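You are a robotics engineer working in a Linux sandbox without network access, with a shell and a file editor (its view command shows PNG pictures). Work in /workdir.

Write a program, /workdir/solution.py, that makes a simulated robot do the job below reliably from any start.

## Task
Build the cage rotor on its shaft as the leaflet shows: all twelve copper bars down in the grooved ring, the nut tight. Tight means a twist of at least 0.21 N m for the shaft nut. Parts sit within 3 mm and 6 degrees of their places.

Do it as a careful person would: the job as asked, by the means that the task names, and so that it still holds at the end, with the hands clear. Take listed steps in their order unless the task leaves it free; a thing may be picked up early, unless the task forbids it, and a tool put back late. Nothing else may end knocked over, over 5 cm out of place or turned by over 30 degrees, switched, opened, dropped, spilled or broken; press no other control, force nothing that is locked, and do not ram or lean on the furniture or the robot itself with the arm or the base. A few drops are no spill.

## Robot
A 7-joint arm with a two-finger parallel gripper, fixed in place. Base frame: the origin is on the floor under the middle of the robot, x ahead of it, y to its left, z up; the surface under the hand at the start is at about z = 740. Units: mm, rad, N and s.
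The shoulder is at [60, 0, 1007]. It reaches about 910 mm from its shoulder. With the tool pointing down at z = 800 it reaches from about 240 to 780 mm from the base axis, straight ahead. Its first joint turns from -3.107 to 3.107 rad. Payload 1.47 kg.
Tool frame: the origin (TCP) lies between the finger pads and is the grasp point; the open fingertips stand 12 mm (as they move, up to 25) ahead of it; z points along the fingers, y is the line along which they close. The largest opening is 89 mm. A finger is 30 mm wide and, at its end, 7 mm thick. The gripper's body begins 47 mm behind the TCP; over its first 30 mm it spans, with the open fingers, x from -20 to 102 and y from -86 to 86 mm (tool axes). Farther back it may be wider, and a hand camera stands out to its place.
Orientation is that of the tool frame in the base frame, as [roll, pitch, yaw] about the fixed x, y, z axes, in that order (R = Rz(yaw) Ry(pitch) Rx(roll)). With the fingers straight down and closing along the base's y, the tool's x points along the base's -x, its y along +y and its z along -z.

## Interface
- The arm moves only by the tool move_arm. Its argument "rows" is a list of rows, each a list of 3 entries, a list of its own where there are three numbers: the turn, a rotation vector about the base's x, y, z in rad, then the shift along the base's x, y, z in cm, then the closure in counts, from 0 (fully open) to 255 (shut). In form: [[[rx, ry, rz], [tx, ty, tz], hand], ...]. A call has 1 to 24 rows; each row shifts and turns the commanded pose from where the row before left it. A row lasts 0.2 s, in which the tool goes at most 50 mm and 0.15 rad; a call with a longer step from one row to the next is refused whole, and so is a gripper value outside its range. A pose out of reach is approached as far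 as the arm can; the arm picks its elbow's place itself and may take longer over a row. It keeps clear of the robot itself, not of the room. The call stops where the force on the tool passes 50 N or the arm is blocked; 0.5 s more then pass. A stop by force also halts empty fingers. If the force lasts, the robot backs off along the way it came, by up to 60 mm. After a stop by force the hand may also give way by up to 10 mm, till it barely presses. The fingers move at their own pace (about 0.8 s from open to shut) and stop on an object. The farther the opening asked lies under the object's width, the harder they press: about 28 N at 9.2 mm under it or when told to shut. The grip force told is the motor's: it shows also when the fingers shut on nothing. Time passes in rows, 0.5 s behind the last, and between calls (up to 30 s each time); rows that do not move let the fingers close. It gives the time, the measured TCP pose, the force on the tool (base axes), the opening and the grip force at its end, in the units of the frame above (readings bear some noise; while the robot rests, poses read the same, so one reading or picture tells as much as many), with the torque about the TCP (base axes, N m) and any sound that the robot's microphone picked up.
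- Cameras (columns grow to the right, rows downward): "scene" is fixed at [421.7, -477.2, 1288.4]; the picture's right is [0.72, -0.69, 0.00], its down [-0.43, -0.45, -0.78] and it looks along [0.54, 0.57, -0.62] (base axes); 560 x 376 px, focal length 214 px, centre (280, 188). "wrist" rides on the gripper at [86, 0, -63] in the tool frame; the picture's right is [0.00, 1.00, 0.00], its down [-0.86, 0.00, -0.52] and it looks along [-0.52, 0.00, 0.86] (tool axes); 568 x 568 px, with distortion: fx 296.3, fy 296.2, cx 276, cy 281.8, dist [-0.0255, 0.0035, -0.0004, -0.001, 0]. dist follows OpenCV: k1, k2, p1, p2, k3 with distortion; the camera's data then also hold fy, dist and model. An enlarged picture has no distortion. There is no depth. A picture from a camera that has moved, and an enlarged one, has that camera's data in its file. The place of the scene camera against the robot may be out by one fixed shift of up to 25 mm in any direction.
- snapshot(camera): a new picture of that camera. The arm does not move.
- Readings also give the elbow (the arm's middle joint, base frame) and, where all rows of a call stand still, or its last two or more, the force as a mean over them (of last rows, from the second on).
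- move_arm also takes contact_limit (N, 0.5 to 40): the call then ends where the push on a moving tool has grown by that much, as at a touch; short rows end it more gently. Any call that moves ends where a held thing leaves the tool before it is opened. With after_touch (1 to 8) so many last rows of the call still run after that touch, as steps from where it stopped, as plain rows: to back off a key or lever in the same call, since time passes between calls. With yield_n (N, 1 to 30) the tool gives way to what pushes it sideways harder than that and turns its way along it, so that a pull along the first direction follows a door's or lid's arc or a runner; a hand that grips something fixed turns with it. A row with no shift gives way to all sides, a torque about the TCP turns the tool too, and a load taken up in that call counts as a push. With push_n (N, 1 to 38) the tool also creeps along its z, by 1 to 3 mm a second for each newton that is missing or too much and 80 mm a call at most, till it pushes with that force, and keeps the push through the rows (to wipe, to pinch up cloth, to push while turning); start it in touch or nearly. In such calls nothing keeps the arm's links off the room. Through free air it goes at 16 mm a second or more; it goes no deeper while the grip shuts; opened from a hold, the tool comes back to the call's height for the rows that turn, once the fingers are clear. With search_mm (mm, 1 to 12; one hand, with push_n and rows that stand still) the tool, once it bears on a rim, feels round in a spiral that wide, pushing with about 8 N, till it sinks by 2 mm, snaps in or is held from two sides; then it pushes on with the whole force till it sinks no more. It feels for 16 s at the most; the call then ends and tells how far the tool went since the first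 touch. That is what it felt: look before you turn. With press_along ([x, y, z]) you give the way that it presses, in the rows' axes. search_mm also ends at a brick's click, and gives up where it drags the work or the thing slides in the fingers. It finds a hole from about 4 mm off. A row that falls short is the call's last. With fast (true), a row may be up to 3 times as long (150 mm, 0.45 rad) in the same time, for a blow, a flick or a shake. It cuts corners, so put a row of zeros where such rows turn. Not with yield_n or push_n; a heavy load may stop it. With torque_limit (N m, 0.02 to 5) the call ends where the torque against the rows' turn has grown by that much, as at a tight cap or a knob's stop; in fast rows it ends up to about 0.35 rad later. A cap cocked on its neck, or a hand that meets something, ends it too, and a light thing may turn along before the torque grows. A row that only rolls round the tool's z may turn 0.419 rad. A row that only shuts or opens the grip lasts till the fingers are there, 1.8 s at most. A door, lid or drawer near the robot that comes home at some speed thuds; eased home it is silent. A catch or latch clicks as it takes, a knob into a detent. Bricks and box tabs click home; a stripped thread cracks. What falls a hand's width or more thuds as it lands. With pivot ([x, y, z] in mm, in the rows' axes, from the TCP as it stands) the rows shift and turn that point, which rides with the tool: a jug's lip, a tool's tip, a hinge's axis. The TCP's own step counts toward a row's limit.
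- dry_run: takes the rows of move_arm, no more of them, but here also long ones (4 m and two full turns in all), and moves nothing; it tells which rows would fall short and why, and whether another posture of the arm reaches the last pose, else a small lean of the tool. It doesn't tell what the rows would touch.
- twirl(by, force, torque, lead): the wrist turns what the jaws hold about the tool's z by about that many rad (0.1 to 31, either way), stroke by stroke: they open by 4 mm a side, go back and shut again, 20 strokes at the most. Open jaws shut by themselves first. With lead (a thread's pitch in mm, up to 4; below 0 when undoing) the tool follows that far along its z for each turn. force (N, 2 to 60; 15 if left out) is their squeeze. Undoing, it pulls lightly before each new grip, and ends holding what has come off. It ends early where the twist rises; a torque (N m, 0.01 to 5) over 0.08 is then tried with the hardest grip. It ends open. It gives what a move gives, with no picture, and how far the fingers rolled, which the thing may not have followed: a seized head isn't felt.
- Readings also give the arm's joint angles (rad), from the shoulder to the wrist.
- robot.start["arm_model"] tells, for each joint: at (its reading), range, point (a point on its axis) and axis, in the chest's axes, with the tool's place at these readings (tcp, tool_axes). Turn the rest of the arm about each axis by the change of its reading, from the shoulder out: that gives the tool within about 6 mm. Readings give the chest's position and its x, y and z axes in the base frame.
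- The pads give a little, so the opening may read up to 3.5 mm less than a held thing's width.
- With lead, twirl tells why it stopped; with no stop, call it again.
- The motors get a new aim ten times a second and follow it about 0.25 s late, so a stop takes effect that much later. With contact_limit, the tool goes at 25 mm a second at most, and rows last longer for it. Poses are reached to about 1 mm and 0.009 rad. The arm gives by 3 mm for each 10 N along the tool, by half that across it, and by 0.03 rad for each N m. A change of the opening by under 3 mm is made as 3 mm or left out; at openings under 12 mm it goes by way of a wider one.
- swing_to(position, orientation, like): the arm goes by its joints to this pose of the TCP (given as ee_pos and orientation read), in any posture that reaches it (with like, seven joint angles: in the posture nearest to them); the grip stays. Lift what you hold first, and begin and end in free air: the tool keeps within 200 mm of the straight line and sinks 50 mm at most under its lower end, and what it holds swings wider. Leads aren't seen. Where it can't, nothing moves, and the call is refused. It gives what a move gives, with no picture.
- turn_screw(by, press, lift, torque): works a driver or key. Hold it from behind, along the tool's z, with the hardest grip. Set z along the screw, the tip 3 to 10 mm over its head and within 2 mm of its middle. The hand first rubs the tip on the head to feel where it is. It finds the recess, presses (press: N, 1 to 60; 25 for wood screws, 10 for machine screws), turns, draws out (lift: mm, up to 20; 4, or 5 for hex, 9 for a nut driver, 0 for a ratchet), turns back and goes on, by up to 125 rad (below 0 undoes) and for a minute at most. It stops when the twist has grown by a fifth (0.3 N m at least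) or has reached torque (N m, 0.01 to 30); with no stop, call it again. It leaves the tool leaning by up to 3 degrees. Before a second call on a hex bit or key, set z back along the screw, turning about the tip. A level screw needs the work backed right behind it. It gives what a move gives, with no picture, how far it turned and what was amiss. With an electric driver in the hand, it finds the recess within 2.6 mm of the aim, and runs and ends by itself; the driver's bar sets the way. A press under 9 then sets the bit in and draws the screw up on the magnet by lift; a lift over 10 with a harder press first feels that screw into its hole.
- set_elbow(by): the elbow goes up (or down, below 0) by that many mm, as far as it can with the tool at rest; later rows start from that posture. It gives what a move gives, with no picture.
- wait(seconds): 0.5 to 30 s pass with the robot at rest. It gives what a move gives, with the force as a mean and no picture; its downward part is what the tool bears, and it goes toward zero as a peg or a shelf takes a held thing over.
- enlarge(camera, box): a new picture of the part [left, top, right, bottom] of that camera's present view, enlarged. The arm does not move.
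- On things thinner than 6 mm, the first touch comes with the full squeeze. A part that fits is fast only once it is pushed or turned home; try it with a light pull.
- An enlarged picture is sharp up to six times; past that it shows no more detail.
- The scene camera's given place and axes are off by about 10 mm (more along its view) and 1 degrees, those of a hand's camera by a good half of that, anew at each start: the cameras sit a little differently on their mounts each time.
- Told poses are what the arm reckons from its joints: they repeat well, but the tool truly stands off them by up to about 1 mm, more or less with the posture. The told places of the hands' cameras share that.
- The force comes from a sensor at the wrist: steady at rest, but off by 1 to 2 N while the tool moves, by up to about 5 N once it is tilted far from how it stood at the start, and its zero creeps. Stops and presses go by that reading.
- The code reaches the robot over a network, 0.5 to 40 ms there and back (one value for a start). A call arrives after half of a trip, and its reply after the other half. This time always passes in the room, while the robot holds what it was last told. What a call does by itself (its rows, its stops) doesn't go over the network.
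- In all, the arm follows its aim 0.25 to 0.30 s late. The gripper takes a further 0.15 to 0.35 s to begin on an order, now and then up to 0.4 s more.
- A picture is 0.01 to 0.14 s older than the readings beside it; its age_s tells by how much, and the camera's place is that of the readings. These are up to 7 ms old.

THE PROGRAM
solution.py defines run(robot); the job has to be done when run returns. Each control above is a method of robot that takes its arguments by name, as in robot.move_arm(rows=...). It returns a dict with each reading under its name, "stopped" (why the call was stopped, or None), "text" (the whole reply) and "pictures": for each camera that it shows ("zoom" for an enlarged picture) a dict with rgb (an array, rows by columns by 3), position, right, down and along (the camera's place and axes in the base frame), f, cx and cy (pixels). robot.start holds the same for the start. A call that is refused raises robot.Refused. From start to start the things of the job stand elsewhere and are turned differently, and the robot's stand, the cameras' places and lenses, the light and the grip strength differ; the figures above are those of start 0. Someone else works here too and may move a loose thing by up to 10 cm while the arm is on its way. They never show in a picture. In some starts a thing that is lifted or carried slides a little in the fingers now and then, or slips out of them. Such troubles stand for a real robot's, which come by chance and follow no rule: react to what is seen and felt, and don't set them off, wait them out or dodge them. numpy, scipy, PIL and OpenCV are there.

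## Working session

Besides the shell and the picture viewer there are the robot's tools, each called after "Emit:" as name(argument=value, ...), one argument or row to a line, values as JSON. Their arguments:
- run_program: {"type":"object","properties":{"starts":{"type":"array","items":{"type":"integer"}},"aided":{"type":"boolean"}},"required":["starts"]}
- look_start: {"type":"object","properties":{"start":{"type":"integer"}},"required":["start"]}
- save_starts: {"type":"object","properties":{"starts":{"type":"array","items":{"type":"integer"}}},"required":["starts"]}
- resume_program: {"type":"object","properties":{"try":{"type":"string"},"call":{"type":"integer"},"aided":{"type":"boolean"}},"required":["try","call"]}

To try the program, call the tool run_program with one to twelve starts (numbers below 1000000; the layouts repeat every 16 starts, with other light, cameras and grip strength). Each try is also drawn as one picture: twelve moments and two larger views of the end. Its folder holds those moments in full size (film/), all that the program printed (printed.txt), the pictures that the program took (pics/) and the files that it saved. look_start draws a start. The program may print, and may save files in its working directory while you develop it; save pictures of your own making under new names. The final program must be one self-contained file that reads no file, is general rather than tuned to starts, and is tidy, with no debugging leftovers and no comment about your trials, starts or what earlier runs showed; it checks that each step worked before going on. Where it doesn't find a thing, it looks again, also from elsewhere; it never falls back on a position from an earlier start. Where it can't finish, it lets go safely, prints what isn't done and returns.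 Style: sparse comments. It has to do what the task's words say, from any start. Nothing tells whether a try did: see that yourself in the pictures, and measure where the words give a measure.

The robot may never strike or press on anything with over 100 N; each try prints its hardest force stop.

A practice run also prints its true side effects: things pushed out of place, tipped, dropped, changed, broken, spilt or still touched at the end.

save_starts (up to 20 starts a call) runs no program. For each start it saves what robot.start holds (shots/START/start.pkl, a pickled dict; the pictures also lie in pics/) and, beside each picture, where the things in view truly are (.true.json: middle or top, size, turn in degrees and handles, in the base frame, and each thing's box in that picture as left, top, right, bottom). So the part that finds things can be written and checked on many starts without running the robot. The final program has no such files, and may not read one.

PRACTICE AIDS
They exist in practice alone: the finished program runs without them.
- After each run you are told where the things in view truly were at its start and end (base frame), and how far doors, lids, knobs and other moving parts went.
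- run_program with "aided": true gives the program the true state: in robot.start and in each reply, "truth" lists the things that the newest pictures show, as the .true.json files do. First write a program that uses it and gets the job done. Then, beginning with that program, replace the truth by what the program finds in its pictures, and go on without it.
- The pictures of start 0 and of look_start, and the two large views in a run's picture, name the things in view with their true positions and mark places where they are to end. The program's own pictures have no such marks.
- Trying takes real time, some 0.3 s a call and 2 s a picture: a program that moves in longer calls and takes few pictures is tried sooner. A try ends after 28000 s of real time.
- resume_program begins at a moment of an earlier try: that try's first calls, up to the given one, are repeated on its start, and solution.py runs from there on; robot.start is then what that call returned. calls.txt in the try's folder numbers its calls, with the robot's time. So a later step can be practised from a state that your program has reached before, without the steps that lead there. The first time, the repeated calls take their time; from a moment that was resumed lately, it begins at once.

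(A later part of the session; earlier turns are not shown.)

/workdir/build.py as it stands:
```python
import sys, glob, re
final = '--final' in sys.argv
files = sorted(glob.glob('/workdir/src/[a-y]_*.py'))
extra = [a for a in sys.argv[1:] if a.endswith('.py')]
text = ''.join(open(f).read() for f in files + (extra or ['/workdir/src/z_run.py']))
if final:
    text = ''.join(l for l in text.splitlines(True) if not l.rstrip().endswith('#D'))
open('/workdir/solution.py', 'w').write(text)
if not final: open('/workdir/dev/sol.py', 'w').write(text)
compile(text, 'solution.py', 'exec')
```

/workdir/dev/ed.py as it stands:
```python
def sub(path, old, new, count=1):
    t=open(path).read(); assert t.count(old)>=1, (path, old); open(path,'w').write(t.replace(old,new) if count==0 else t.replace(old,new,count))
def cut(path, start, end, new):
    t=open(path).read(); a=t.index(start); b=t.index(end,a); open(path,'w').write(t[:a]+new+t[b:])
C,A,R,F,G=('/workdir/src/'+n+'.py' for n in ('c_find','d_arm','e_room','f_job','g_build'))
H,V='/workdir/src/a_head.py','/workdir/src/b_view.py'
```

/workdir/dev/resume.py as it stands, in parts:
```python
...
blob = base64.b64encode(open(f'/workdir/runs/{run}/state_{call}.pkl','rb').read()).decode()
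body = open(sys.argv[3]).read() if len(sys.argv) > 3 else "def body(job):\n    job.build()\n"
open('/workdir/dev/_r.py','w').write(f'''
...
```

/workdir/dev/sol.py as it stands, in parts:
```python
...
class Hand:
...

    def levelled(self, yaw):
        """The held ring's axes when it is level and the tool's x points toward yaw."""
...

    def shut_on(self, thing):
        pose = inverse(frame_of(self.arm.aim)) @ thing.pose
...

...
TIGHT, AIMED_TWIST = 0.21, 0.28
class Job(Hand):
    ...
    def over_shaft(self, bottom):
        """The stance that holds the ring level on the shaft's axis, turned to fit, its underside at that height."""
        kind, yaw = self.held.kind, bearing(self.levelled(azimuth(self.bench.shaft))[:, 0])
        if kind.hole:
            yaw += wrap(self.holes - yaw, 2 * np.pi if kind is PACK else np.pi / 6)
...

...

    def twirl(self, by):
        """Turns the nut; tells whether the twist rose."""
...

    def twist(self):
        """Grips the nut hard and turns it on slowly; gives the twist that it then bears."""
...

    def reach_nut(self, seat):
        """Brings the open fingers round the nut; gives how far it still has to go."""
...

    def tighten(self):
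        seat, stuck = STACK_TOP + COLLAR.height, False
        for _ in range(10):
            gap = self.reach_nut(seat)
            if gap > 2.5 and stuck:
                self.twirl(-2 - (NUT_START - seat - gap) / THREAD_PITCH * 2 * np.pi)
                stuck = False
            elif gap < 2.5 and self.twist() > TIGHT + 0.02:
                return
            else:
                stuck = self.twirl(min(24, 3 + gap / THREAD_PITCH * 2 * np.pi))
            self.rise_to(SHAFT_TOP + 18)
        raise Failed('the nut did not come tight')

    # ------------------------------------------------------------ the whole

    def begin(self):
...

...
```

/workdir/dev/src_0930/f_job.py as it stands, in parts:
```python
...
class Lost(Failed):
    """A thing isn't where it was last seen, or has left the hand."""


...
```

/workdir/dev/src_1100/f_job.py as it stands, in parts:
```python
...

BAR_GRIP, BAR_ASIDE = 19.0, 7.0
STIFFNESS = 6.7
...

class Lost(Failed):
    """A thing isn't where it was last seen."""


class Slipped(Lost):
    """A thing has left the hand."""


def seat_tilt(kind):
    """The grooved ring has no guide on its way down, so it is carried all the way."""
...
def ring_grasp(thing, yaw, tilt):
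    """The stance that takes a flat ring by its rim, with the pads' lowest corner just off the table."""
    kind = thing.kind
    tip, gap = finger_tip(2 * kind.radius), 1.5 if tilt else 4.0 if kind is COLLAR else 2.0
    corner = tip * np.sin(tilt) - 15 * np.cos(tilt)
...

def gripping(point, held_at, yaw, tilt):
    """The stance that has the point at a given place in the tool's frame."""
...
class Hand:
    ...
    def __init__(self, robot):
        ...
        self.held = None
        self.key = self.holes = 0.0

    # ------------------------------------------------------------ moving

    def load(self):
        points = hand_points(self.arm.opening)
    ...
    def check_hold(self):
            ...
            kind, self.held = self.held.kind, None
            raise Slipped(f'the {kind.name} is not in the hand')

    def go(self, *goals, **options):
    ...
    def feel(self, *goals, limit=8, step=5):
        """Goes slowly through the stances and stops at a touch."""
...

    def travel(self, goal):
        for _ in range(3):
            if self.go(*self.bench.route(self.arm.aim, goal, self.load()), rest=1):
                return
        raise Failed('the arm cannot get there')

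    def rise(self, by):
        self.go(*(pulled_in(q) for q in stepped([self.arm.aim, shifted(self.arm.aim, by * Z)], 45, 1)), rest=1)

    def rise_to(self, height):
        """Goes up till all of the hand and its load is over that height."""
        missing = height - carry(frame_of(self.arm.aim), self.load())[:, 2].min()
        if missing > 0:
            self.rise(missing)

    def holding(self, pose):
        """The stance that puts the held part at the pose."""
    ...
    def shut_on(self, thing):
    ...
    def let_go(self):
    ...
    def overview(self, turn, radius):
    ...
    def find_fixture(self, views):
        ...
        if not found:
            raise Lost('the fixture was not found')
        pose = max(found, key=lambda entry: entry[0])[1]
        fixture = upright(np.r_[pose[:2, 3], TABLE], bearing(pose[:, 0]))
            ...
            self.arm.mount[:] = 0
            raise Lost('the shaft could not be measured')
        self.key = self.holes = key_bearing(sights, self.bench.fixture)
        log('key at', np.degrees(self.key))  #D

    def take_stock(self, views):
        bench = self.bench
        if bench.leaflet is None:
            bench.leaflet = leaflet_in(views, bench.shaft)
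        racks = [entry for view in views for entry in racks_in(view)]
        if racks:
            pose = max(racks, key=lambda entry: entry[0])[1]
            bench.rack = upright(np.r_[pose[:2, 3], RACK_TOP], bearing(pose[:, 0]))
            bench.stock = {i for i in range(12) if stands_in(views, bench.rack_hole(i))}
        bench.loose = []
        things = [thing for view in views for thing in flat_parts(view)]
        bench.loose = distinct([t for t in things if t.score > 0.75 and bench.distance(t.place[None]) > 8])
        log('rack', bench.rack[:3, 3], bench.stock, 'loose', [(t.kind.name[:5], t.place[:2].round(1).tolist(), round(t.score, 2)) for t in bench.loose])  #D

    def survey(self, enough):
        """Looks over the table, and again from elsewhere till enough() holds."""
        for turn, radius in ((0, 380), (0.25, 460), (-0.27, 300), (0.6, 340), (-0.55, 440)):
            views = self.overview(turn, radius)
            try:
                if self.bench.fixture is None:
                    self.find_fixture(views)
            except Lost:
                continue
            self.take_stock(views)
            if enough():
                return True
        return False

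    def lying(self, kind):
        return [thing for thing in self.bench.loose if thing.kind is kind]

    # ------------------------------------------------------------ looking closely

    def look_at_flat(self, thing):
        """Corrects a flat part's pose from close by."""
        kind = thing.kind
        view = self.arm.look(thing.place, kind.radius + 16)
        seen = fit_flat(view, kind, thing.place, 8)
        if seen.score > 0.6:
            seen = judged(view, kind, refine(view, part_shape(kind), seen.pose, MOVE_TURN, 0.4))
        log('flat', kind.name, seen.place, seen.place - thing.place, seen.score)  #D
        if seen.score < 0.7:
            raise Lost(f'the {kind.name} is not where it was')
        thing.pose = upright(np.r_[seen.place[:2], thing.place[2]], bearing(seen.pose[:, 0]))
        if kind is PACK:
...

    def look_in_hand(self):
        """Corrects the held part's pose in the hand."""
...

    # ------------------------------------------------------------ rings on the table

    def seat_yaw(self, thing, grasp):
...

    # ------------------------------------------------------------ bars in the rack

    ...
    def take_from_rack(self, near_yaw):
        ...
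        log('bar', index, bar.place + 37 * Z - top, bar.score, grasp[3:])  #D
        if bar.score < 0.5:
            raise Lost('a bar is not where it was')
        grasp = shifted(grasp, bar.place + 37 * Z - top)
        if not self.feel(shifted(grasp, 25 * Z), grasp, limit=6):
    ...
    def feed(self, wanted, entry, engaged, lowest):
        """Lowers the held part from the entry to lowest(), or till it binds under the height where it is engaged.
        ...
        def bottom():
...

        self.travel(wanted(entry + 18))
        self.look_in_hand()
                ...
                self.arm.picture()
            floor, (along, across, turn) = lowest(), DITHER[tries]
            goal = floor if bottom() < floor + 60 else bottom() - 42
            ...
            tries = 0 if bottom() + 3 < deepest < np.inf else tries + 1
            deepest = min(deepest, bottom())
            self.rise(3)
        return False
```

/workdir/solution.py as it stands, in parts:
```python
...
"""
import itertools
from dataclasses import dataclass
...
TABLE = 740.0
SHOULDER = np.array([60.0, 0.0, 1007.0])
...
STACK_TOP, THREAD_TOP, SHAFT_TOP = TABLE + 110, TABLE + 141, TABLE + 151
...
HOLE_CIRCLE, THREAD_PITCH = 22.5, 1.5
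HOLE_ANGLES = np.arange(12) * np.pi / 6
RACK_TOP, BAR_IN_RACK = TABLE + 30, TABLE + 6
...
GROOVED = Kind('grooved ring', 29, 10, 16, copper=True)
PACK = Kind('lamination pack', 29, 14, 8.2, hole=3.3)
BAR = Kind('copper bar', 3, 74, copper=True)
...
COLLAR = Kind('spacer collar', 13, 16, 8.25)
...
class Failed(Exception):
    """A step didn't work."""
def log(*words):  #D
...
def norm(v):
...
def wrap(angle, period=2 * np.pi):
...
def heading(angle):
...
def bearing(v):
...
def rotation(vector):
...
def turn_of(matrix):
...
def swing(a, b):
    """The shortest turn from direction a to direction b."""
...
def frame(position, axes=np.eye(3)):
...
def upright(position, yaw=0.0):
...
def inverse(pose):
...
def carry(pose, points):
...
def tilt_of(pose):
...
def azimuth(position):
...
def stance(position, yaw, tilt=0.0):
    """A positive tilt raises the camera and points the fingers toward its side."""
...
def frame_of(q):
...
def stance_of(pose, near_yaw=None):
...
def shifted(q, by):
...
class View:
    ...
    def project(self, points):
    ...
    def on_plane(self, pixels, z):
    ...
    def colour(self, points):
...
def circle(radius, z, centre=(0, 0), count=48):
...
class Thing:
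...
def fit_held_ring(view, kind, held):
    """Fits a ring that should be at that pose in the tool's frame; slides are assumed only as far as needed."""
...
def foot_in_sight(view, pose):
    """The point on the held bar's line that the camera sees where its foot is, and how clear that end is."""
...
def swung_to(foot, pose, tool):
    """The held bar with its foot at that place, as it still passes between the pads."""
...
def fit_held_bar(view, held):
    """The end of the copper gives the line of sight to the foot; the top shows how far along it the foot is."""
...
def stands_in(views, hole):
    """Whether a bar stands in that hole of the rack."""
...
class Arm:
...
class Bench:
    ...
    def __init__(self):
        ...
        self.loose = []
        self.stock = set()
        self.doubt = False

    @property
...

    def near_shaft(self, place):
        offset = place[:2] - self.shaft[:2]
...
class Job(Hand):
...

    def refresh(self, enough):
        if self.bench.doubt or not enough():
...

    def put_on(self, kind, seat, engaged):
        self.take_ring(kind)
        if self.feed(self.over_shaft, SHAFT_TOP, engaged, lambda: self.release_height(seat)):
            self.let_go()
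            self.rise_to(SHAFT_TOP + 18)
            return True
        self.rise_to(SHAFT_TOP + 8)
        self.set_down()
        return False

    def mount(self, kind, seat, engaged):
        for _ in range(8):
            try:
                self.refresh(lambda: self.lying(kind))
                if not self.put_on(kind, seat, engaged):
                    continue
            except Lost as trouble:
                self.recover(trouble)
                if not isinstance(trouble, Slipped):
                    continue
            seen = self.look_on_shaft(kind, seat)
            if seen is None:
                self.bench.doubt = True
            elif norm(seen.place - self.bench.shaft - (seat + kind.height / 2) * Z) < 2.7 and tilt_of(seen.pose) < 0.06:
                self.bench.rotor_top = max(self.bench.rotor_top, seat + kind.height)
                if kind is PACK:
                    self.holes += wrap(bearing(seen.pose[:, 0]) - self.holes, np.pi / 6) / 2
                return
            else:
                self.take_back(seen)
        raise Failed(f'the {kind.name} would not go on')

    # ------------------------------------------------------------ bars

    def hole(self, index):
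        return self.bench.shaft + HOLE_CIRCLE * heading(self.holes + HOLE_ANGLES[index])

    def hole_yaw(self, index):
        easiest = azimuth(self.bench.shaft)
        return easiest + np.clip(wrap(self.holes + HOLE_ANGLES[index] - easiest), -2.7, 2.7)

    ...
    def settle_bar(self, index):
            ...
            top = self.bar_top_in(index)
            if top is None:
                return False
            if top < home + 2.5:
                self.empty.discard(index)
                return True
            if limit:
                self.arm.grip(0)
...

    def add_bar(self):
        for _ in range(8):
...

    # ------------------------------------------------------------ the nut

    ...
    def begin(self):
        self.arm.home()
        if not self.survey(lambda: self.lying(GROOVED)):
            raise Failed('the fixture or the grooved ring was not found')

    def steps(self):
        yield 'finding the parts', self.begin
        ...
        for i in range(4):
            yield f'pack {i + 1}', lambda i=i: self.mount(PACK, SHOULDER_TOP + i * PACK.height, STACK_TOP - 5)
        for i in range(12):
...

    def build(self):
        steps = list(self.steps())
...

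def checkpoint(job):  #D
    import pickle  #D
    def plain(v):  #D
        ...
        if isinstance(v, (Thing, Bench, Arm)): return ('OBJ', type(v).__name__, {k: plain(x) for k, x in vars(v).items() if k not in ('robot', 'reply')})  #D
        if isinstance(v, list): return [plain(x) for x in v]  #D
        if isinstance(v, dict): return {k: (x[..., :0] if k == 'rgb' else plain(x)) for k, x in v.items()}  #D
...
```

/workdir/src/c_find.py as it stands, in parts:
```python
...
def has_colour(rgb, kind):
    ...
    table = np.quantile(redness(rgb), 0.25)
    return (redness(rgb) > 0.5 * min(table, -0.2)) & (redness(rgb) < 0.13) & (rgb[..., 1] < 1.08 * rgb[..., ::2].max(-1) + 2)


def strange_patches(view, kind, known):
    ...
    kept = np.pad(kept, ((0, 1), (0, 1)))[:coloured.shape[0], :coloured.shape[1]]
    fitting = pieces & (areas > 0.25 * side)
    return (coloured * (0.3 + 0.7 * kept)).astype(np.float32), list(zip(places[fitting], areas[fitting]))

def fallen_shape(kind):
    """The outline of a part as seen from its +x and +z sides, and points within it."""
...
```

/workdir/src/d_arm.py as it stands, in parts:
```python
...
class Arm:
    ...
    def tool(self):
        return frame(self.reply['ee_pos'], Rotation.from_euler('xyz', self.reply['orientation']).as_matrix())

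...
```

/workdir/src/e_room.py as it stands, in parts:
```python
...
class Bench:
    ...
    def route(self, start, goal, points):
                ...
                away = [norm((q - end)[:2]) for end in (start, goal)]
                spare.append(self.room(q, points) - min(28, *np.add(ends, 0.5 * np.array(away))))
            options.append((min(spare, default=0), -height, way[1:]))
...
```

```bash
cd /workdir/dev && python3 - <<'E'
from ed import *
sub(R,"min(28, *np.add","min(27, *np.add")
cut(F,"BAR_GRIP, BAR_ASIDE","class Lost",'''BAR_GRIP, BAR_ASIDE = 25.0, 7.0
STIFFNESS = 6.7
PAST_SHAFT = np.radians(36)  # at this tilt the shaft passes between the palm and the camera
LOOKOUTS = (0, 380), (0.25, 460), (-0.27, 300), (0.6, 340), (-0.55, 440)
DITHER = [(0, 0, 0)] + [sign * np.array(step) for step in ((0.7, 0, 0.02), (0, 0.8, 0.05), (1.5, 0, 0.09), (0, 1.8, 0.035),
                                                           (3, 0, 0.13), (4.5, 0, 0.07)) for sign in (1, -1)]


''')
sub(F,"1.5 if tilt else 4.0 if kind is COLLAR else 2.0","min(kind.gap, 1.5) if tilt else kind.gap")
sub(F,"def gripping(",'''def cross_grasp(bar, yaw, tilt, along):
    """The stance that takes a fallen bar across, that far from its middle toward the camera."""
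    axis = bar.pose[:3, 2] * np.sign(bar.pose[:3, 2] @ heading(yaw))
    return ring_grasp(Thing(LYING_BAR, upright(bar.place + along * axis)), yaw, tilt)


def gripping(''')
cut(F,"    def travel(self, goal):","    def rise(self",'''    def travel(self, goal):
        for _ in range(3):
            if self.go(*self.bench.route(self.arm.aim, goal, self.load()), rest=1):
                return
            self.unwind()
        raise Failed('the arm cannot get there')

    def unwind(self):
        """Brings the arm back to its plain posture, in free air."""
        log('UNWIND', self.arm.reply['joint angles'])  #D
        self.rise_to(SHAFT_TOP + 70)
        self.go(*(pulled_in(q) for q in stepped([self.arm.aim, HOME], 45, 0.145)))
        self.arm.home()
        self.check_hold()

''')
sub(F,"            raise Lost('the fixture was not found')\n","            return False\n")
sub(F,"            raise Lost('the shaft could not be measured')\n","            return False\n")
sub(F,"        log('key at', np.degrees(self.key))  #D\n","        log('key at', np.degrees(self.key))  #D\n        return True\n")
cut(F,"    def take_stock(self","    # ------------------------------------------------------------ looking closely",'''    def take_stock(self, views):
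        bench = self.bench
        if bench.leaflet is None:
            bench.leaflet = leaflet_in(views, bench.shaft)
        racks = [entry for view in views for entry in racks_in(view)]
        if racks:
            pose = max(racks, key=lambda entry: entry[0])[1]
            bench.rack = upright(np.r_[pose[:2, 3], RACK_TOP], bearing(pose[:, 0]))
            holes = map(bench.rack_hole, range(12))
            bench.stock = {i for i, hole in enumerate(holes) if stands_in(views, hole) and bench.unrefuted(BAR, hole)}
        bench.loose, bench.doubt = [], False
        things = [thing for view in views for thing in flat_parts(view) if thing.score > 0.75]
        bench.loose = distinct([t for t in things if bench.distance(t.place[None]) > 8 and bench.unrefuted(t.kind, t.place)])
        log('rack', bench.rack[:3, 3], bench.stock, 'loose', [(t.kind.name[:5], t.place[:2].round(1).tolist(), round(t.score, 2)) for t in bench.loose])  #D

    def sight(self, place, aside):
        """A picture of the place from that side, or as near to it as the arm can."""
        outward = azimuth(place)
        wanted = place + rotation(outward * Z) @ aside
        easy = np.r_[SHOULDER[:2], 1080] + rotation(outward * Z) @ [480, aside[1], 0]
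        for eye in np.linspace(wanted, easy, 16):
            axes = frame_of(stance(place, outward))[:3, :3]
            axes = rotation(swing(axes @ [-0.2, 0, 1], place - eye)) @ axes
            q = stance_of(frame(eye - axes @ self.arm.camera[:3, 3], axes))
            if reachable(q) and self.bench.room(q, self.load()) > 25:
                break
        self.travel(q)
        return self.arm.look(place + 20 * Z, 100)

    def hunt(self, kind, count, views):
        """Looks closely at what the views leave unexplained, till the count of parts is known."""
        bench, visited = self.bench, []
        places = [place for view in views for place in strange_patches(view, kind, bench.explains)[1]]
        places = [place for place in places if 200 < norm((place - SHOULDER)[:2]) < 900]
        places.sort(key=lambda place: -sum(np.exp(-norm(place - other) / 40) for other in places))
        log('hunt', kind.name, np.array(places)[:, :2].round().tolist() if places else None)  #D
        for place in places:
            if bench.count(kind) < count and len(visited) < 5 and all(norm(place - other) > 70 for other in visited):
                visited.append(place)
                sights = [self.sight(place, aside) for aside in ((-90, 130, 240), (60, 0, 260), (-90, -130, 240))]
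                thing = fit_fallen(sights, [strange_patches(view, kind, bench.explains)[0] for view in sights], kind, place)
                if thing.score > 0.4:
                    bench.loose.append(thing)

    def find(self, kind, count):
        """Makes sure that one of the count parts that are left is known; looks again from elsewhere if need be."""
        bench = self.bench
        for lookout in LOOKOUTS:
            if bench.count(kind) and not bench.doubt:
                return
            views = self.overview(*lookout)
            if bench.fixture is not None or self.find_fixture(views):
                self.take_stock(views)
                if bench.count(kind) < count:
                    self.hunt(kind, count, views)
        if not bench.count(kind):
            raise Failed('the fixture was not found' if bench.fixture is None else f'no {kind.name} was found')

''')
sub(R,"        self.stock = set()\n","        self.stock = set()\n        self.refuted = []\n")
sub(R,"    def near_shaft(self",'''    def lying(self, kind):
        return [thing for thing in self.loose if thing.kind is kind]

    def count(self, kind):
        return len(self.lying(kind)) + len(self.stock) * (kind is BAR)

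    def unrefuted(self, kind, place):
        """Whether no close look has yet missed such a part at that place."""
        return all(other is not kind or norm((place - there)[:2]) > 6 for other, there in self.refuted)

    def near_shaft(self''')
sub(F,"        if seen.score < 0.7:\n","        if seen.score < 0.7:\n            self.bench.refuted.append((kind, thing.place))\n")
sub(F,"        if bar.score < 0.5:\n","        if bar.score < 0.5:\n            bench.refuted.append((BAR, top))\n")
cut(C,"    fitting = pieces &","def fallen_shape",'''    around = [view.colour(place + circle(70, 0)[:, :3]) for place in places]
    on_table = np.array([np.mean(ring[:, 2] > 1.1 * ring[:, 1]) > 0.25 for ring in around])
    return (coloured * (0.3 + 0.7 * kept)).astype(np.float32), list(places[pieces & on_table & (areas > 0.25 * side)])


''')
cut(F,"    def look_in_hand(self):","    # ------------------------------------------------------------ bars in the rack",'''    def picture_of_held(self):
        expected = self.arm.tool @ self.held.pose
        if self.held.kind is BAR:
            return self.arm.look(carry(expected, [40 * Z, -60 * Z]), 9)
        return self.arm.look(expected[:3, 3], self.held.kind.radius + 12)

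    def look_in_hand(self):
        """Corrects the held part's pose in the hand."""
        kind, view = self.held.kind, self.picture_of_held()
        seen = fit_held_bar(view, self.held.pose) if kind is BAR else fit_held_ring(view, kind, self.held.pose)
        pose = inverse(view.tool) @ seen.pose
        log('in hand', kind.name, seen.score, pose[:3, 3], pose[:3, 3] - self.held.place, np.degrees(turn_of(pose[:3, :3] @ self.held.pose[:3, :3].T)), 'SLIDE' * (norm(pose[:3, 3] - self.held.place) > 2.5))  #D
        if seen.score > 0.55:
            self.held.pose = pose

    def look_at_foot(self):
        """A bar that bears on the stack beside its hole has its foot where the line of sight meets the stack."""
        view = self.picture_of_held()
        expected = view.tool @ self.held.pose
        seen, contrast = foot_in_sight(view, expected)
        foot = view.on_plane(view.project(seen), STACK_TOP)[0]
        off_hole = min(norm((foot - self.hole(index))[:2]) for index in range(12))
        log('   foot', foot - carry(expected, -37 * Z), 'off hole', off_hole, contrast)  #D
        if contrast > 0.55 and off_hole > 1.5 and norm(foot - carry(expected, -37 * Z)) < 12:
            self.held.pose = inverse(view.tool) @ swung_to(foot, expected, view.tool)

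    # ------------------------------------------------------------ taking and putting down

    def grasps(self, thing, tilt):
        """Stances at that tilt which close the fingers across the part, each with what it costs later on."""
        if thing.kind is BAR:
            for yaw, along in itertools.product(bearing(thing.pose[:, 2]) + np.array([0, np.pi]), (27, 13, 0, -13, -27)):
                q = cross_grasp(thing, yaw, tilt, along)
                yield q, 0 if self.fit_to_seat(thing, q) else 8
            return
        level = tilt_of(thing.pose) < 0.1
        for yaw in azimuth(thing.place) + np.arange(-2.8, 2.81, 0.14) if level else bearing(thing.pose[:, 2]) + np.array([0, np.pi]):
            q = ring_grasp(thing, yaw, tilt)
            at_shaft = abs(wrap(q[3] + self.key - bearing(thing.pose[:, 0]) - azimuth(self.bench.shaft)))
            if thing.kind is not PACK or not self.fit_to_seat(thing, q):
                yield q, 0
            elif at_shaft < 2.7:
                yield q, 0.4 * at_shaft

    @staticmethod
    def fit_to_seat(thing, grasp):
        """Whether a part taken with this grasp can go onto the rotor as it is."""
        if thing.kind is BAR:
            middle = carry(inverse(frame_of(grasp)), thing.place)
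            return norm(middle - [0, 0, 22]) > 22 and middle[0] < 0 and middle[2] > 20
        return not thing.fallen and abs(norm(grasp[4:]) - seat_tilt(thing.kind)) < 0.01

    def choose_grasp(self, thing):
        """The stance and opening with the most room, with the tilt that the shaft asks for if the arm can; or None."""
        width, options = 2 * thing.kind.radius, []
        hands = {slack: hand_points(width + slack) for slack in (16, 8)}
        for rank, tilt in enumerate([0 if thing.fallen else seat_tilt(thing.kind), *np.radians([0, 12, 20, 28, 34, 40, 46, 52])]):
            detour = 8 + 4 * tilt if rank else 0
            if options and min(option[0] for option in options) < detour:
                break
            for q, later in self.grasps(thing, tilt):
                if reachable(q, 10) and reachable(shifted(q, 30 * Z), 10):
                    for slack, points in hands.items():
                        room = self.bench.room(q, points, thing)
                        cost = detour + later + 0.6 * abs(q[3] - azimuth(q)) + 2 * (slack < 10) + max(0, 8 - room)
                        if room > -1.5 * thing.fallen:
                            options.append((cost + 30 * (room < 1 - thing.fallen), room, q, width + slack))
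        if not options:
            return None
        best = min(options, key=lambda option: option[0])
        log('grasp', thing.kind.name, *best)  #D
        return best[2:]

    def hover(self, thing, height):
        chosen = self.choose_grasp(thing)
        if chosen is None:
            raise Lost(f'there is no room round the {thing.kind.name}')
        self.arm.closure = closure_for(chosen[1])
        self.travel(pulled_in(shifted(chosen[0], height * Z)))
        return chosen[0]

    def reach_flat(self, thing):
        self.hover(thing, 90)
        self.look_at_flat(thing)
        grasp = self.hover(thing, 50)
        if not self.feel(shifted(grasp, 30 * Z), grasp):
            raise Lost(f'something is in the way of the {thing.kind.name}')
        self.look_at_flat(thing)
        grasp = ring_grasp(thing, grasp[3], norm(grasp[4:]))
        if norm((grasp - self.arm.aim)[:3]) > 1.5:
            self.feel(grasp)
        return grasp

    def reach_fallen(self, thing):
        """For a bar, the fingertips go down to what it lies on."""
        grasp = self.hover(thing, 50)
        self.feel(shifted(grasp, 30 * Z), shifted(grasp, -3 * Z * (thing.kind is BAR)), limit=4, step=3)
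        self.arm.picture()
        if self.arm.aim[2] > grasp[2] + 3:
            raise Lost(f'something is in the way of the {thing.kind.name}')
        if thing.kind is BAR and thing.pose[:3, 2] @ heading(grasp[3]) < 0:
            thing.pose = thing.pose @ np.diag([1.0, -1, -1, 1])
        return grasp

    def take(self, kind, count, near_yaw=0.0):
        """Takes one of the count parts that are left as the rotor asks for, by way of a better spot if need be."""
        bench = self.bench
        for _ in range(4):
            self.find(kind, count)
            if self.arm.wound_up:
                self.unwind()
            things = sorted(bench.lying(kind), key=lambda t: -1 if t.fallen else norm(t.place - SHOULDER) + 2000 * (1 - t.score))
            thing = next(filter(self.choose_grasp, things), None)
            if thing is None and kind is BAR and bench.stock:
                return self.take_from_rack(near_yaw)
            if thing is None:
                raise Lost(f'there is no way to take the {kind.name}')
            grasp = self.reach_fallen(thing) if thing.fallen else self.reach_flat(thing)
            bench.loose.remove(thing)
            self.shut_on(thing)
            self.rise(30)
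            if self.fit_to_seat(thing, grasp):
                return None
            self.set_down()
        raise Failed(f'the {kind.name} cannot be taken the right way')

    def free_spots(self, radius):
        """Places on the table within easy reach, the near and roomy ones first."""
        spots = []
        for distance, angle in itertools.product(np.arange(440, 660, 25), np.arange(-0.9, 0.7, 0.06)):
            place = np.r_[SHOULDER[:2], TABLE] + distance * heading(angle)
            room = self.bench.distance(np.array([place + 5 * Z, place + 60 * Z]))
            if room > radius + 25 and self.bench.near_shaft(place):
                spots.append((norm((place - self.arm.aim[:3])[:2]) + 6 * max(0, 110 - room), place))
        return [place for _, place in sorted(spots, key=lambda spot: spot[0])]

    def resting(self, place):
        """How far from flat the held part can be laid on the place, and the stance for it; or None."""
        kind, options = self.held.kind, []
        part, hand = carry(self.held.pose, part_points(kind)), hand_points(2 * kind.radius)
        for tilt in np.radians(np.arange(-30, 59, 2)):
            q = gripping(place, self.held.place, azimuth(place), tilt)
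            part_low, hand_low = (carry(frame_of(q), points)[:, 2].min() for points in (part, hand))
            fall, up = max(0, part_low - hand_low + 1), (frame_of(q) @ self.held.pose)[2, 2]
            askew = np.arcsin(abs(up)) if kind is BAR else np.arccos(up if kind is GROOVED else abs(up))
            options.append((askew + 0.02 * fall, shifted(q, (TABLE - part_low + fall) * Z)))
        usable = (option for option in sorted(options, key=lambda option: option[0]) if reachable(option[1]))
        best = next(usable, None)
        return best if best and self.bench.room(best[1], hand_points(2 * kind.radius + 10)) > 12 else None

    def set_down(self):
        """Puts the held part on a free spot, as flat as the hand allows."""
        kind = self.held.kind
        self.look_in_hand()
        spots = self.free_spots(max(kind.radius, kind.height / 2))
        options = list(itertools.islice(filter(None, map(self.resting, spots)), 12))
        if not options:
            raise Failed('there is no free spot on the table')
        least = min(askew for askew, _ in options)
        askew, q = next(option for option in options if option[0] < least + 0.03)
        log('set down', kind.name, askew, q)  #D
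        self.travel(shifted(q, 25 * Z))
        self.feel(shifted(q, -2 * Z), limit=4, step=3)
        pose = frame_of(q) @ self.held.pose
        self.let_go()
        self.rise(40)
        if kind is BAR or askew > 0.15:
            self.bench.doubt = True
        else:
            self.bench.loose.append(Thing(kind, upright(np.r_[pose[:2, 3], TABLE + kind.height / 2], bearing(pose[:, 0])), 1.0))

''')
sub(F,"        self.key = self.holes = 0.0\n","        self.key = self.holes = 0.0\n\n    def hole(self, index):\n        return self.bench.shaft + HOLE_CIRCLE * heading(self.holes + HOLE_ANGLES[index])\n")
cut(F,"        self.travel(wanted(entry + 18))","        return False\n" if False else "            floor, (along",'''        self.travel(wanted(SHAFT_TOP + 18))
        self.look_in_hand()
        self.go(wanted(max(bottom(), SHAFT_TOP + 10)), rest=1)
        free, deepest, tries = self.arm.force, np.inf, 0
        if not self.feel(wanted(entry + 4)):
            self.rise(5)
        while tries < len(DITHER):
            if self.held.kind is not BAR or deepest == np.inf and bottom() > entry:
                self.look_in_hand()
            else:
                self.arm.picture()
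''')
sub(F,"            deepest = min(deepest, bottom())\n","            if self.held.kind is BAR:\n                self.look_at_foot()\n            deepest = min(deepest, bottom())\n")

cut(G,"    def refresh(self","    # ------------------------------------------------------------ rings\n","")
cut(G,"    def put_on(self","    def hole_yaw",'''    def put_on(self, kind, seat, engaged):
        """Feeds the held ring onto the shaft, or else puts it back on the table."""
        if self.feed(self.over_shaft, SHAFT_TOP, engaged, lambda: self.release_height(seat)):
            self.let_go()
            self.rise_to(SHAFT_TOP + 18)
        else:
            self.rise_to(SHAFT_TOP + 8)
            self.set_down()

    def seated(self, kind, seat):
        """Whether a ring of the kind lies on that seat; one that hangs higher is taken off again."""
        seen = self.look_on_shaft(kind, seat)
        if seen is None:
            self.bench.doubt = True
            return False
        if norm(seen.place - self.bench.shaft - (seat + kind.height / 2) * Z) > 2.7 or tilt_of(seen.pose) > 0.06:
            self.take_back(seen)
            return False
        self.bench.rotor_top = max(self.bench.rotor_top, seat + kind.height)
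        if kind is PACK:
            self.holes += wrap(bearing(seen.pose[:, 0]) - self.holes, np.pi / 6) / 2
        return True

    def mount(self, kind, seat, engaged, count=1):
        offered = False
        for _ in range(10):
            try:
                if offered and self.seated(kind, seat):
                    return
                offered = False
                self.take(kind, count)
                offered = True
                self.put_on(kind, seat, engaged)
            except Lost as trouble:
                self.recover(trouble)
        raise Failed(f'the {kind.name} would not go on')

    # ------------------------------------------------------------ bars

''')
sub(G,"            if top is None:\n                return False\n","            if top is None:\n                self.bench.doubt = True\n                return False\n")
sub(G,"                self.empty.discard(index)\n","                self.empty.discard(index)\n                self.bench.rotor_top = home\n")
cut(G,"    def add_bar(self):","    # ------------------------------------------------------------ the nut",'''    def put_in(self, index, yaw):
        """Feeds the held bar into the hole, or else lays it on the table."""
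        place = self.hole(index)
        went_in = self.feed(lambda z: self.bar_over(place, yaw, z), STACK_TOP, STACK_TOP - 12, lambda: self.bar_release(place, yaw))
        if went_in:
            self.let_go()
        self.rise_to(SHAFT_TOP + 15)
        if not went_in:
            self.set_down()

    def add_bar(self):
        index = None
        for _ in range(10):
            try:
                if index is not None and self.settle_bar(index):
                    return
                index, next_hole = None, min(self.empty, key=self.hole_yaw)
                self.take(BAR, len(self.empty), self.hole_yaw(next_hole))
                index, yaw = self.choose_hole(next_hole)
                self.put_in(index, yaw)
            except Lost as trouble:
                self.recover(trouble)
        raise Failed('a bar could not be put in')

''')
cut(G,"        if not self.survey(","    def steps(",'''        self.find(GROOVED, 1)

''')
sub(G,"STACK_TOP - 5)","STACK_TOP - 5, 4 - i)")
sub(F,'''class Slipped(Lost):
    """A thing has left the hand."""


''','')
sub(F,"raise Slipped(","raise Lost(")
sub(F,"""\"\"\"A thing isn't where it was last seen.\"\"\"""","""\"\"\"A thing isn't where it was last seen, or has left the hand.\"\"\"""")
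cut(G,"    def build(self):","def checkpoint",'''    def put_away(self):
        """Leaves the hand empty and clear; with no free spot, what it holds is lowered till it rests."""
        with contextlib.suppress(Failed, self.robot.Refused):
            if self.held:
                self.rise_to(SHAFT_TOP + 8)
                self.set_down()
        with contextlib.suppress(Failed, self.robot.Refused):
            if self.held:
                self.feel(np.r_[self.arm.aim[:2], TABLE, self.arm.aim[3:]], limit=4)
                self.let_go()
        with contextlib.suppress(Failed, self.robot.Refused):
            self.rise_to(SHAFT_TOP + 60)

    def build(self):
        steps = list(self.steps())
        try:
            for _, step in steps[self.done:]:
                checkpoint(self)  #D
                step()
                self.done += 1
            print('The rotor is built and the nut is tight.')
        except (Failed, self.robot.Refused) as trouble:
            print(f'Stopped: {trouble}. Not done: {", ".join(name for name, _ in steps[self.done:])}.')
            log('STOPPED', trouble)  #D
        self.put_away()


''')
sub(H,"import itertools","import contextlib\nimport itertools")
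sub(G,"        if isinstance(v, list): return [plain(x) for x in v]  #D","        if isinstance(v, (list, tuple)): return [plain(x) for x in v]  #D")
E
cd .. && python3 build.py && python3 -m pyflakes solution.py; sed -n '/def feed/,$p' src/f_job.py
```

```text
    def feed(self, wanted, entry, engaged, lowest):
        """Lowers the held part from the entry to lowest(), or till it binds under the height where it is engaged.

        wanted(height) is the stance that has the part's underside there. Tells whether it went in.
        """
        def bottom():
            return entry + (self.arm.aim - wanted(entry))[2]

        self.travel(wanted(SHAFT_TOP + 18))
        self.look_in_hand()
        self.go(wanted(max(bottom(), SHAFT_TOP + 10)), rest=1)
        free, deepest, tries = self.arm.force, np.inf, 0
        if not self.feel(wanted(entry + 4)):
            self.rise(5)
        while tries < len(DITHER):
            if self.held.kind is not BAR or deepest == np.inf and bottom() > entry:
                self.look_in_hand()
            else:
                self.arm.picture()
            floor, (along, across, turn) = lowest(), DITHER[tries]
            goal = floor if bottom() < floor + 60 else bottom() - 42
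            give = (self.arm.force - free) * [1, 1, 0] / STIFFNESS
            aside = np.r_[give + rotation(self.arm.aim[3] * Z) @ [along, across, 0], turn * bool(self.held.kind.hole), 0, 0]
            log('   feed from', bottom(), 'to', goal, 'fix', (wanted(bottom()) - self.arm.aim) * LEVERS, 'aside', aside)  #D
            if self.feel(wanted(bottom()) + aside, wanted(goal) + aside, step=4) and goal > floor:
                continue
            if bottom() < max(floor + 2, engaged):
                return True
            log('TOUCH at', bottom(), self.arm.force - free)  #D
            tries = 0 if bottom() + 3 < deepest < np.inf else tries + 1
            if self.held.kind is BAR:
                self.look_at_foot()
            deepest = min(deepest, bottom())
            self.rise(3)
        return False
python3.13: No module named pyflakes
```

```bash
cd /workdir/dev && python3 - <<'E'
from ed import *
sub(F,"            return entry + (self.arm.aim - wanted(entry))[2]\n","            return carry(frame_of(self.arm.aim) @ self.held.pose, -self.held.kind.height / 2 * Z)[2]\n")
cut(F,"    def levelled(self","    def shut_on","")
sub(G,"""        kind, yaw = self.held.kind, bearing(self.levelled(azimuth(self.bench.shaft))[:, 0])
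""","""        kind, axes = self.held.kind, (frame_of(stance(self.bench.shaft, azimuth(self.bench.shaft))) @ self.held.pose)[:3, :3]
        yaw = bearing(rotation(swing(axes[:, 2], Z)) @ axes[:, 0])
""")
cut(G,"    def twirl(self","    def reach_nut",'''    def twirl(self, by, torque=AIMED_TWIST):
        """Turns the nut; tells whether the twist rose to the torque."""
        self.arm.settle(self.robot.twirl(by=by, force=20, torque=torque, lead=np.sign(by) * THREAD_PITCH))
        self.arm.calls += 1  #D
        log(f'  #{self.arm.calls} twirl', by, self.arm.reply['time'], self.arm.aim, self.arm.reply['fingers rolled'], self.arm.reply['stopped'], self.arm.reply['text'][-200:].split('strokes')[-1])  #D
        self.arm.closure = closure_for(self.arm.opening)
        return 'twist' in (self.arm.reply['stopped'] or '')

''')
cut(G,"    def tighten(self):","    # ------------------------------------------------------------ the whole",'''    def tighten(self):
        """The nut is tight when it is down on the collar and has twice stood up to the twist."""
        seat, stops = STACK_TOP + COLLAR.height, 0
        for attempt in range(12):
            gap = self.reach_nut(seat)
            if gap > 2.5 and stops:
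                self.twirl(-2 - (NUT_START - seat - gap) / THREAD_PITCH * 2 * np.pi)
                stops = 0
            else:
                stops += self.twirl(min(24, 6 + gap / THREAD_PITCH * 2 * np.pi), AIMED_TWIST if attempt < 6 else 1.15 * TIGHT)
            self.rise_to(SHAFT_TOP + 18)
            if stops >= 2:
                return
        raise Failed('the nut did not come tight')

''')
sub('/workdir/dev/resume.py',"    body(job)","    job.bench.__dict__.setdefault('refuted', [])\n    for t in job.bench.loose: t.__dict__.setdefault('fallen', False)\n    body(job)")
E
cat > t6.py <<'E'
def truth(job, word):
    t = job.arm.robot.snapshot(camera='scene').get('truth') if False else None

def drop(job, place, height, tilt=None, yaw=None):
    """Dev: lets the held thing fall with its middle over the place."""
    q = job.arm.aim
    for t in ([norm(q[4:])] if tilt is None else [tilt, tilt * 0.7, 0]) + [0.3, 0.6]:
        g = gripping(np.r_[place[:2], height], job.held.place, azimuth(place) + (yaw or 0), t)
        while job.bench.room(g, job.load()) < 6 or carry(frame_of(g), job.load())[:, 2].min() < TABLE + 8: g = shifted(g, 4 * Z)
        if reachable(g): break
    else:
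        return False
    job.travel(g)
    kind, job.held = job.held.kind, None
    job.arm.grip(min(88, 2 * kind.radius + 25))
    job.recover(f'DROPPED {kind.name} at {place.round()} from {g.round(2)}')
    return True

def nasty(job, rng, kind):
    b = job.bench
    what = rng.choice(['plate', 'rack', 'rackside', 'ring', 'side'] if kind.radius < 20 else ['plate', 'plate', 'rack', 'rackside', 'ring'])
    log('NASTY', kind.name, what)
    if what == 'plate':
        a = rng.uniform(0, 2 * np.pi); d = heading(a); d = d / max(abs(d[0]) / 55, abs(d[1]) / 65)
        return carry(b.fixture, d * (1 + rng.uniform(0, 0.3) * kind.radius / 29)), 790, None
    if what == 'rack':
        return carry(b.rack, [rng.uniform(-90, 90), rng.uniform(-25, 25), 0]), 835, None
    if what == 'rackside':
        return carry(b.rack, [rng.uniform(-90, 90), rng.choice([-1, 1]) * rng.uniform(36, 55), 0]), 835, None
    if what == 'ring':
        big = [t for t in b.loose if t.kind.radius > 20 and norm(t.place[:2]) < 720] or b.loose
        return big[rng.integers(len(big))].place + rng.uniform(15, 45) * heading(rng.uniform(0, 6.3)), 790, None
    return job.free_spots(30)[0], 800, 1.0

def rings(job, rng):
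    job.begin()
    for kind in [PACK, COLLAR, DRILLED, PACK, NUT, GROOVED, PACK, COLLAR, PACK]:
        count = 4 if kind is PACK else 1
        checkpoint(job)
        try:
            for stage in range(2):
                for _ in range(5):
                    try:
                        if stage and kind is PACK:
                            job.find(kind, count)
                            log('PACKS', job.bench.count(kind))
                            if not any(t.fallen for t in job.bench.lying(kind)): break
                        job.take(kind, count)
                        if stage == 0: drop(job, *nasty(job, rng, kind)) or job.set_down()
                        else: job.set_down()
                        break
                    except Lost as trouble:
                        job.recover(trouble)
                else:
                    raise Failed('too many')
            log('RECOVERED', kind.name)
            print('recovered', kind.name)
        except Failed as trouble:
            log('FAILED', kind.name, trouble); print('failed', kind.name, trouble)
            job.put_away()

def run(robot):
    rng = np.random.default_rng(int(abs(robot.start['ee_pos'][1]) * 10))
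    job = Job(robot)
    rings(job, rng)
E
cat > t7.py <<'E'
exec_marker = 0
def nut_test(job):
    seat = STACK_TOP + COLLAR.height
    job.reach_nut(seat)
    log('M0', job.arm.reply['moment'])
    job.arm.grip(0)
    for sign, n in ((-1, 14), (1, 30)):
        for i in range(n):
            job.arm.move(job.arm.aim + [0, 0, 0, sign * 0.012, 0, 0], turn=0.02)
            log('MOM', sign, i, job.arm.reply['moment'], job.arm.reply['orientation'])
    job.arm.grip(40); job.rise_to(SHAFT_TOP + 18)

def bars(job, rng):
    steps = list(job.steps())
    plain_take, plain_grasp, plain_shut = job.take_from_rack, job.bar_grasp, job.shut_on
    mode = [None]
    def take_from_rack(near_yaw):
        plain_take(near_yaw)
        m, mode[0] = mode[0], None
        if m == 'drop':
            b = job.bench
            what = rng.choice(['rack', 'rackside', 'plate', 'free'])
            place = {'rack': carry(b.rack, [rng.uniform(-90, 90), rng.uniform(-25, 25), 0]),
                     'rackside': carry(b.rack, [rng.uniform(-90, 90), rng.choice([-1, 1]) * rng.uniform(45, 90), 0]),
                     'plate': b.shaft + rng.uniform(60, 110) * heading(rng.uniform(0, 6.3)), 'free': job.free_spots(30)[0]}[what]
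            log('NASTY', what)
            if drop(job, place, 880, rng.uniform(0.05, 0.2), rng.uniform(-2, 2)): raise Lost('dev drop')
    def shut_on(thing):
        if thing.kind is BAR and not thing.fallen and mode[0] == 'swing':
            mode[0] = None
            q = job.arm.aim; believed = inverse(frame_of(q)) @ thing.pose
            tilt, up = rng.uniform(-0.22, 0.22), rng.uniform(0, 14)
            log('NASTY swing', np.degrees(tilt), up)
            pivot = carry(frame_of(q), [-7, 0, 14]); R = rotation(tilt * frame_of(q)[:3, 1])
            g = stance_of(frame(pivot + up * Z + R @ (q[:3] - pivot), R @ frame_of(q)[:3, :3]), q[3])
            if reachable(g) and job.bench.room(g, hand_points(17)) > 1:
                job.feel(g)
            log('   true', (inverse(frame_of(job.arm.aim)) @ thing.pose)[:3, 3])
            plain_shut(thing)
            believed[1, 3] = 0; job.held.pose = believed
        else:
            plain_shut(thing)
    object.__setattr__(job, 'take_from_rack', take_from_rack); job.shut_on = shut_on
    for i, (name, step) in enumerate(steps):
        saved = {k: job.__dict__.pop(k) for k in ('take_from_rack', 'shut_on')}; checkpoint(job); job.__dict__.update(saved)
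        if name.startswith('bar'): mode[0] = ['swing', 'drop', 'swing', 'drop', None, 'drop'][i % 6]
        try:
            step()
        except Failed as trouble:
            log('FAILED', name, trouble); print('failed', name, trouble); job.put_away()
            return
        job.done += 1
    print('built')
    nut_test(job)

def run(robot):
    rng = np.random.default_rng(int(abs(robot.start['ee_pos'][1]) * 10))
    job = Job(robot)
    (bars if rng.integers(2) else rings)(job, rng)
E
cd .. && cat dev/t6.py dev/t7.py > dev/t8.py && python3 build.py dev/t8.py && python3 - <<'E'
import pickle,glob,numpy as np
for s in range(16):
    try: st=pickle.load(open(f'/workdir/shots/{s}/start.pkl','rb'))
    except Exception as e: print(s,e); continue
    print(s,np.random.default_rng(int(abs(st['ee_pos'][1])*10)).integers(2),end='; ')
E
```

```text
0 0; 1 1; 2 0; 3 0; 4 1; 5 0; 6 1; 7 0; 8 0; 9 1; 10 1; 11 1; 12 0; 13 1; 14 1; 15 0; 
```

```bash
cd /workdir/dev && cat > t9.py <<'E'
from s import *
def load(run,n):
    def back(v):
        if isinstance(v, tuple) and v and isinstance(v[0], str) and v[0] == 'KIND':
            return next(k for k in (GROOVED, PACK, BAR, DRILLED, COLLAR, NUT) if k.name == v[1])
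        if isinstance(v, tuple) and v and isinstance(v[0], str) and v[0] == 'OBJ':
            o = object.__new__(getattr(sol,v[1])); o.__dict__.update({k: back(x) for k, x in v[2].items()}); return o
        if isinstance(v, list): return [back(x) for x in v]
        if isinstance(v, dict): return {k: back(x) for k, x in v.items()}
        return v
    job=object.__new__(Job); job.__dict__.update(back(pickle.load(open(f'/workdir/runs/{run}/state_{n}.pkl','rb'))))
    job.bench.__dict__.setdefault('refuted',[])
    return job
if __name__=='__main__':
    run='011_start3'; job=load(run,337); b=job.bench
    views=[view(run,n) for n in (340,341,342,344,345,346,348,349,350)]
    for kind in (BAR,PACK,COLLAR):
        t=time.time(); print(kind.name,[np.array(strange_patches(v,kind,b.explains)[1]).round().tolist() for v in views],time.time()-t)
    vs=[view(run,n) for n in (340,345,349)]
    t=time.time(); th=fit_fallen(vs,[strange_patches(v,BAR,b.explains)[0] for v in vs],BAR,np.array([660,-150,745.])); print(time.time()-t)
    b.loose.append(th); g=job.choose_grasp(th); print(job.fit_to_seat(th,g[0]))
    if th.pose[:3,2]@heading(g[0][3])<0: th.pose=th.pose@np.diag([1.,-1,-1,1])
    job.held=Thing(BAR,inverse(frame_of(g[0]))@th.pose); print(job.held.pose)
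    t=time.time(); i,yaw=job.choose_hole(min(job.empty)); print(job.bar_over(job.hole(i),yaw,850),time.time()-t)
    job.arm.aim=g[0]; t=time.time(); print(job.resting(job.free_spots(37)[0]),time.time()-t)
E
python3 t9.py
```

```text
copper bar [[[655.0, -153.0, 748.0]], [], [], [[655.0, -150.0, 748.0]], [[654.0, -150.0, 748.0]], [], [], [[674.0, -150.0, 748.0]], []] 0.1721489429473877
lamination pack [[[587.0, -283.0, 748.0], [626.0, -150.0, 748.0]], [[563.0, -368.0, 748.0]], [[560.0, -239.0, 748.0]], [[944.0, 196.0, 748.0]], [[930.0, -430.0, 748.0], [666.0, -150.0, 748.0], [613.0, -213.0, 748.0], [551.0, -331.0, 748.0], [397.0, -502.0, 748.0]], [[573.0, -194.0, 748.0]], [[921.0, 271.0, 748.0]], [[844.0, -36.0, 748.0]], []] 1.9494917392730713
spacer collar [[[587.0, -283.0, 748.0], [626.0, -150.0, 748.0]], [[563.0, -368.0, 748.0]], [[560.0, -239.0, 748.0]], [[944.0, 196.0, 748.0], [676.0, -153.0, 748.0]], [[930.0, -430.0, 748.0], [800.0, -101.0, 748.0], [666.0, -150.0, 748.0], [613.0, -213.0, 748.0], [551.0, -331.0, 748.0], [397.0, -502.0, 748.0]], [[573.0, -194.0, 748.0]], [], [[844.0, -36.0, 748.0], [633.0, -246.0, 748.0], [519.0, -76.0, 748.0]], []] 1.9196367263793945
fallen copper bar [ 658.9  -151.7   743.14] [-0.99  0.11  0.02] edges 0.7 colour 0.97
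2.6806180477142334
grasp copper bar 0.079 34.706 [ 685.73 -154.66  764.91   -0.11   -0.      0.  ] 22
True
[[  0.02   0.     1.   -27.  ]
 [ -0.11   0.99   0.    -0.  ]
 [ -0.99  -0.11   0.02  21.77]
 [  0.     0.     0.     1.  ]]
hole 822.382 11 0.796
[539.63 -84.49 913.58   0.8    1.14  -1.11] 0.017220735549926758
(np.float64(0.016072978499077954), array([617.07, 101.37, 766.28,   0.18,   0.01,  -0.03])) 0.12134695053100586
```

```bash
cd /workdir/dev && python3 - <<'E'
from ed import *
sub(C,"""    return (redness(rgb) > 0.5 * min(table, -0.2)) & (redness(rgb) < 0.13) & (rgb[..., 1] < 1.08 * rgb[..., ::2].max(-1) + 2)
""","""    grey = (redness(rgb) > 0.5 * min(table, -0.2)) & (redness(rgb) < 0.13) & (rgb[..., 1] < 1.08 * rgb[..., ::2].max(-1) + 2)
    return cv2.morphologyEx(grey.astype(np.uint8), cv2.MORPH_OPEN, np.ones((5, 5))) > 0
""")
E
cd .. && python3 build.py dev/t8.py && cd dev && python3 t9.py | head -3 && python3 - <<'E'
from t9 import *
ims=[]
for run in ('011_start4','011_start10','011_start13'):
    n=sorted(int(f[:-4].split('_')[-1]) for f in glob.glob(f'/workdir/runs/{run}/state_*.pkl'))[1]
    job=load(run,n); b=job.bench; b.loose=[]
    for k in (3,4,7,8):
        v=view(run,k); m,pl=strange_patches(v,PACK,b.explains)
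        im=v.rgb[...,::-1].copy(); im[m>0.9]=im[m>0.9]*0.5+[0,0,127]; im[(m>0)&(m<0.9)]=im[(m>0)&(m<0.9)]*0.5+[0,127,0]
        im=np.ascontiguousarray(im).astype(np.uint8)
        for p in pl: cv2.circle(im,tuple(int(x) for x in v.project(p)),5,(0,255,255),-1)
        ims.append(cv2.resize(im,(480,480)))
cv2.imwrite('../v/a.png',np.vstack([np.hstack(ims[i:i+4]) for i in (0,4,8)]))
E
```

```text
copper bar [[[655.0, -153.0, 748.0]], [], [], [[655.0, -150.0, 748.0]], [[654.0, -150.0, 748.0]], [], [], [[674.0, -150.0, 748.0]], []] 0.31079840660095215
lamination pack [[], [], [], [], [[930.0, -430.0, 748.0], [397.0, -502.0, 748.0]], [], [[922.0, 271.0, 748.0]], [[844.0, -36.0, 748.0]], []] 2.4175918102264404
spacer collar [[], [], [], [[943.0, 197.0, 748.0]], [[930.0, -430.0, 748.0], [800.0, -101.0, 748.0], [397.0, -502.0, 748.0]], [], [], [[844.0, -36.0, 748.0]], []] 2.0387301445007324
```

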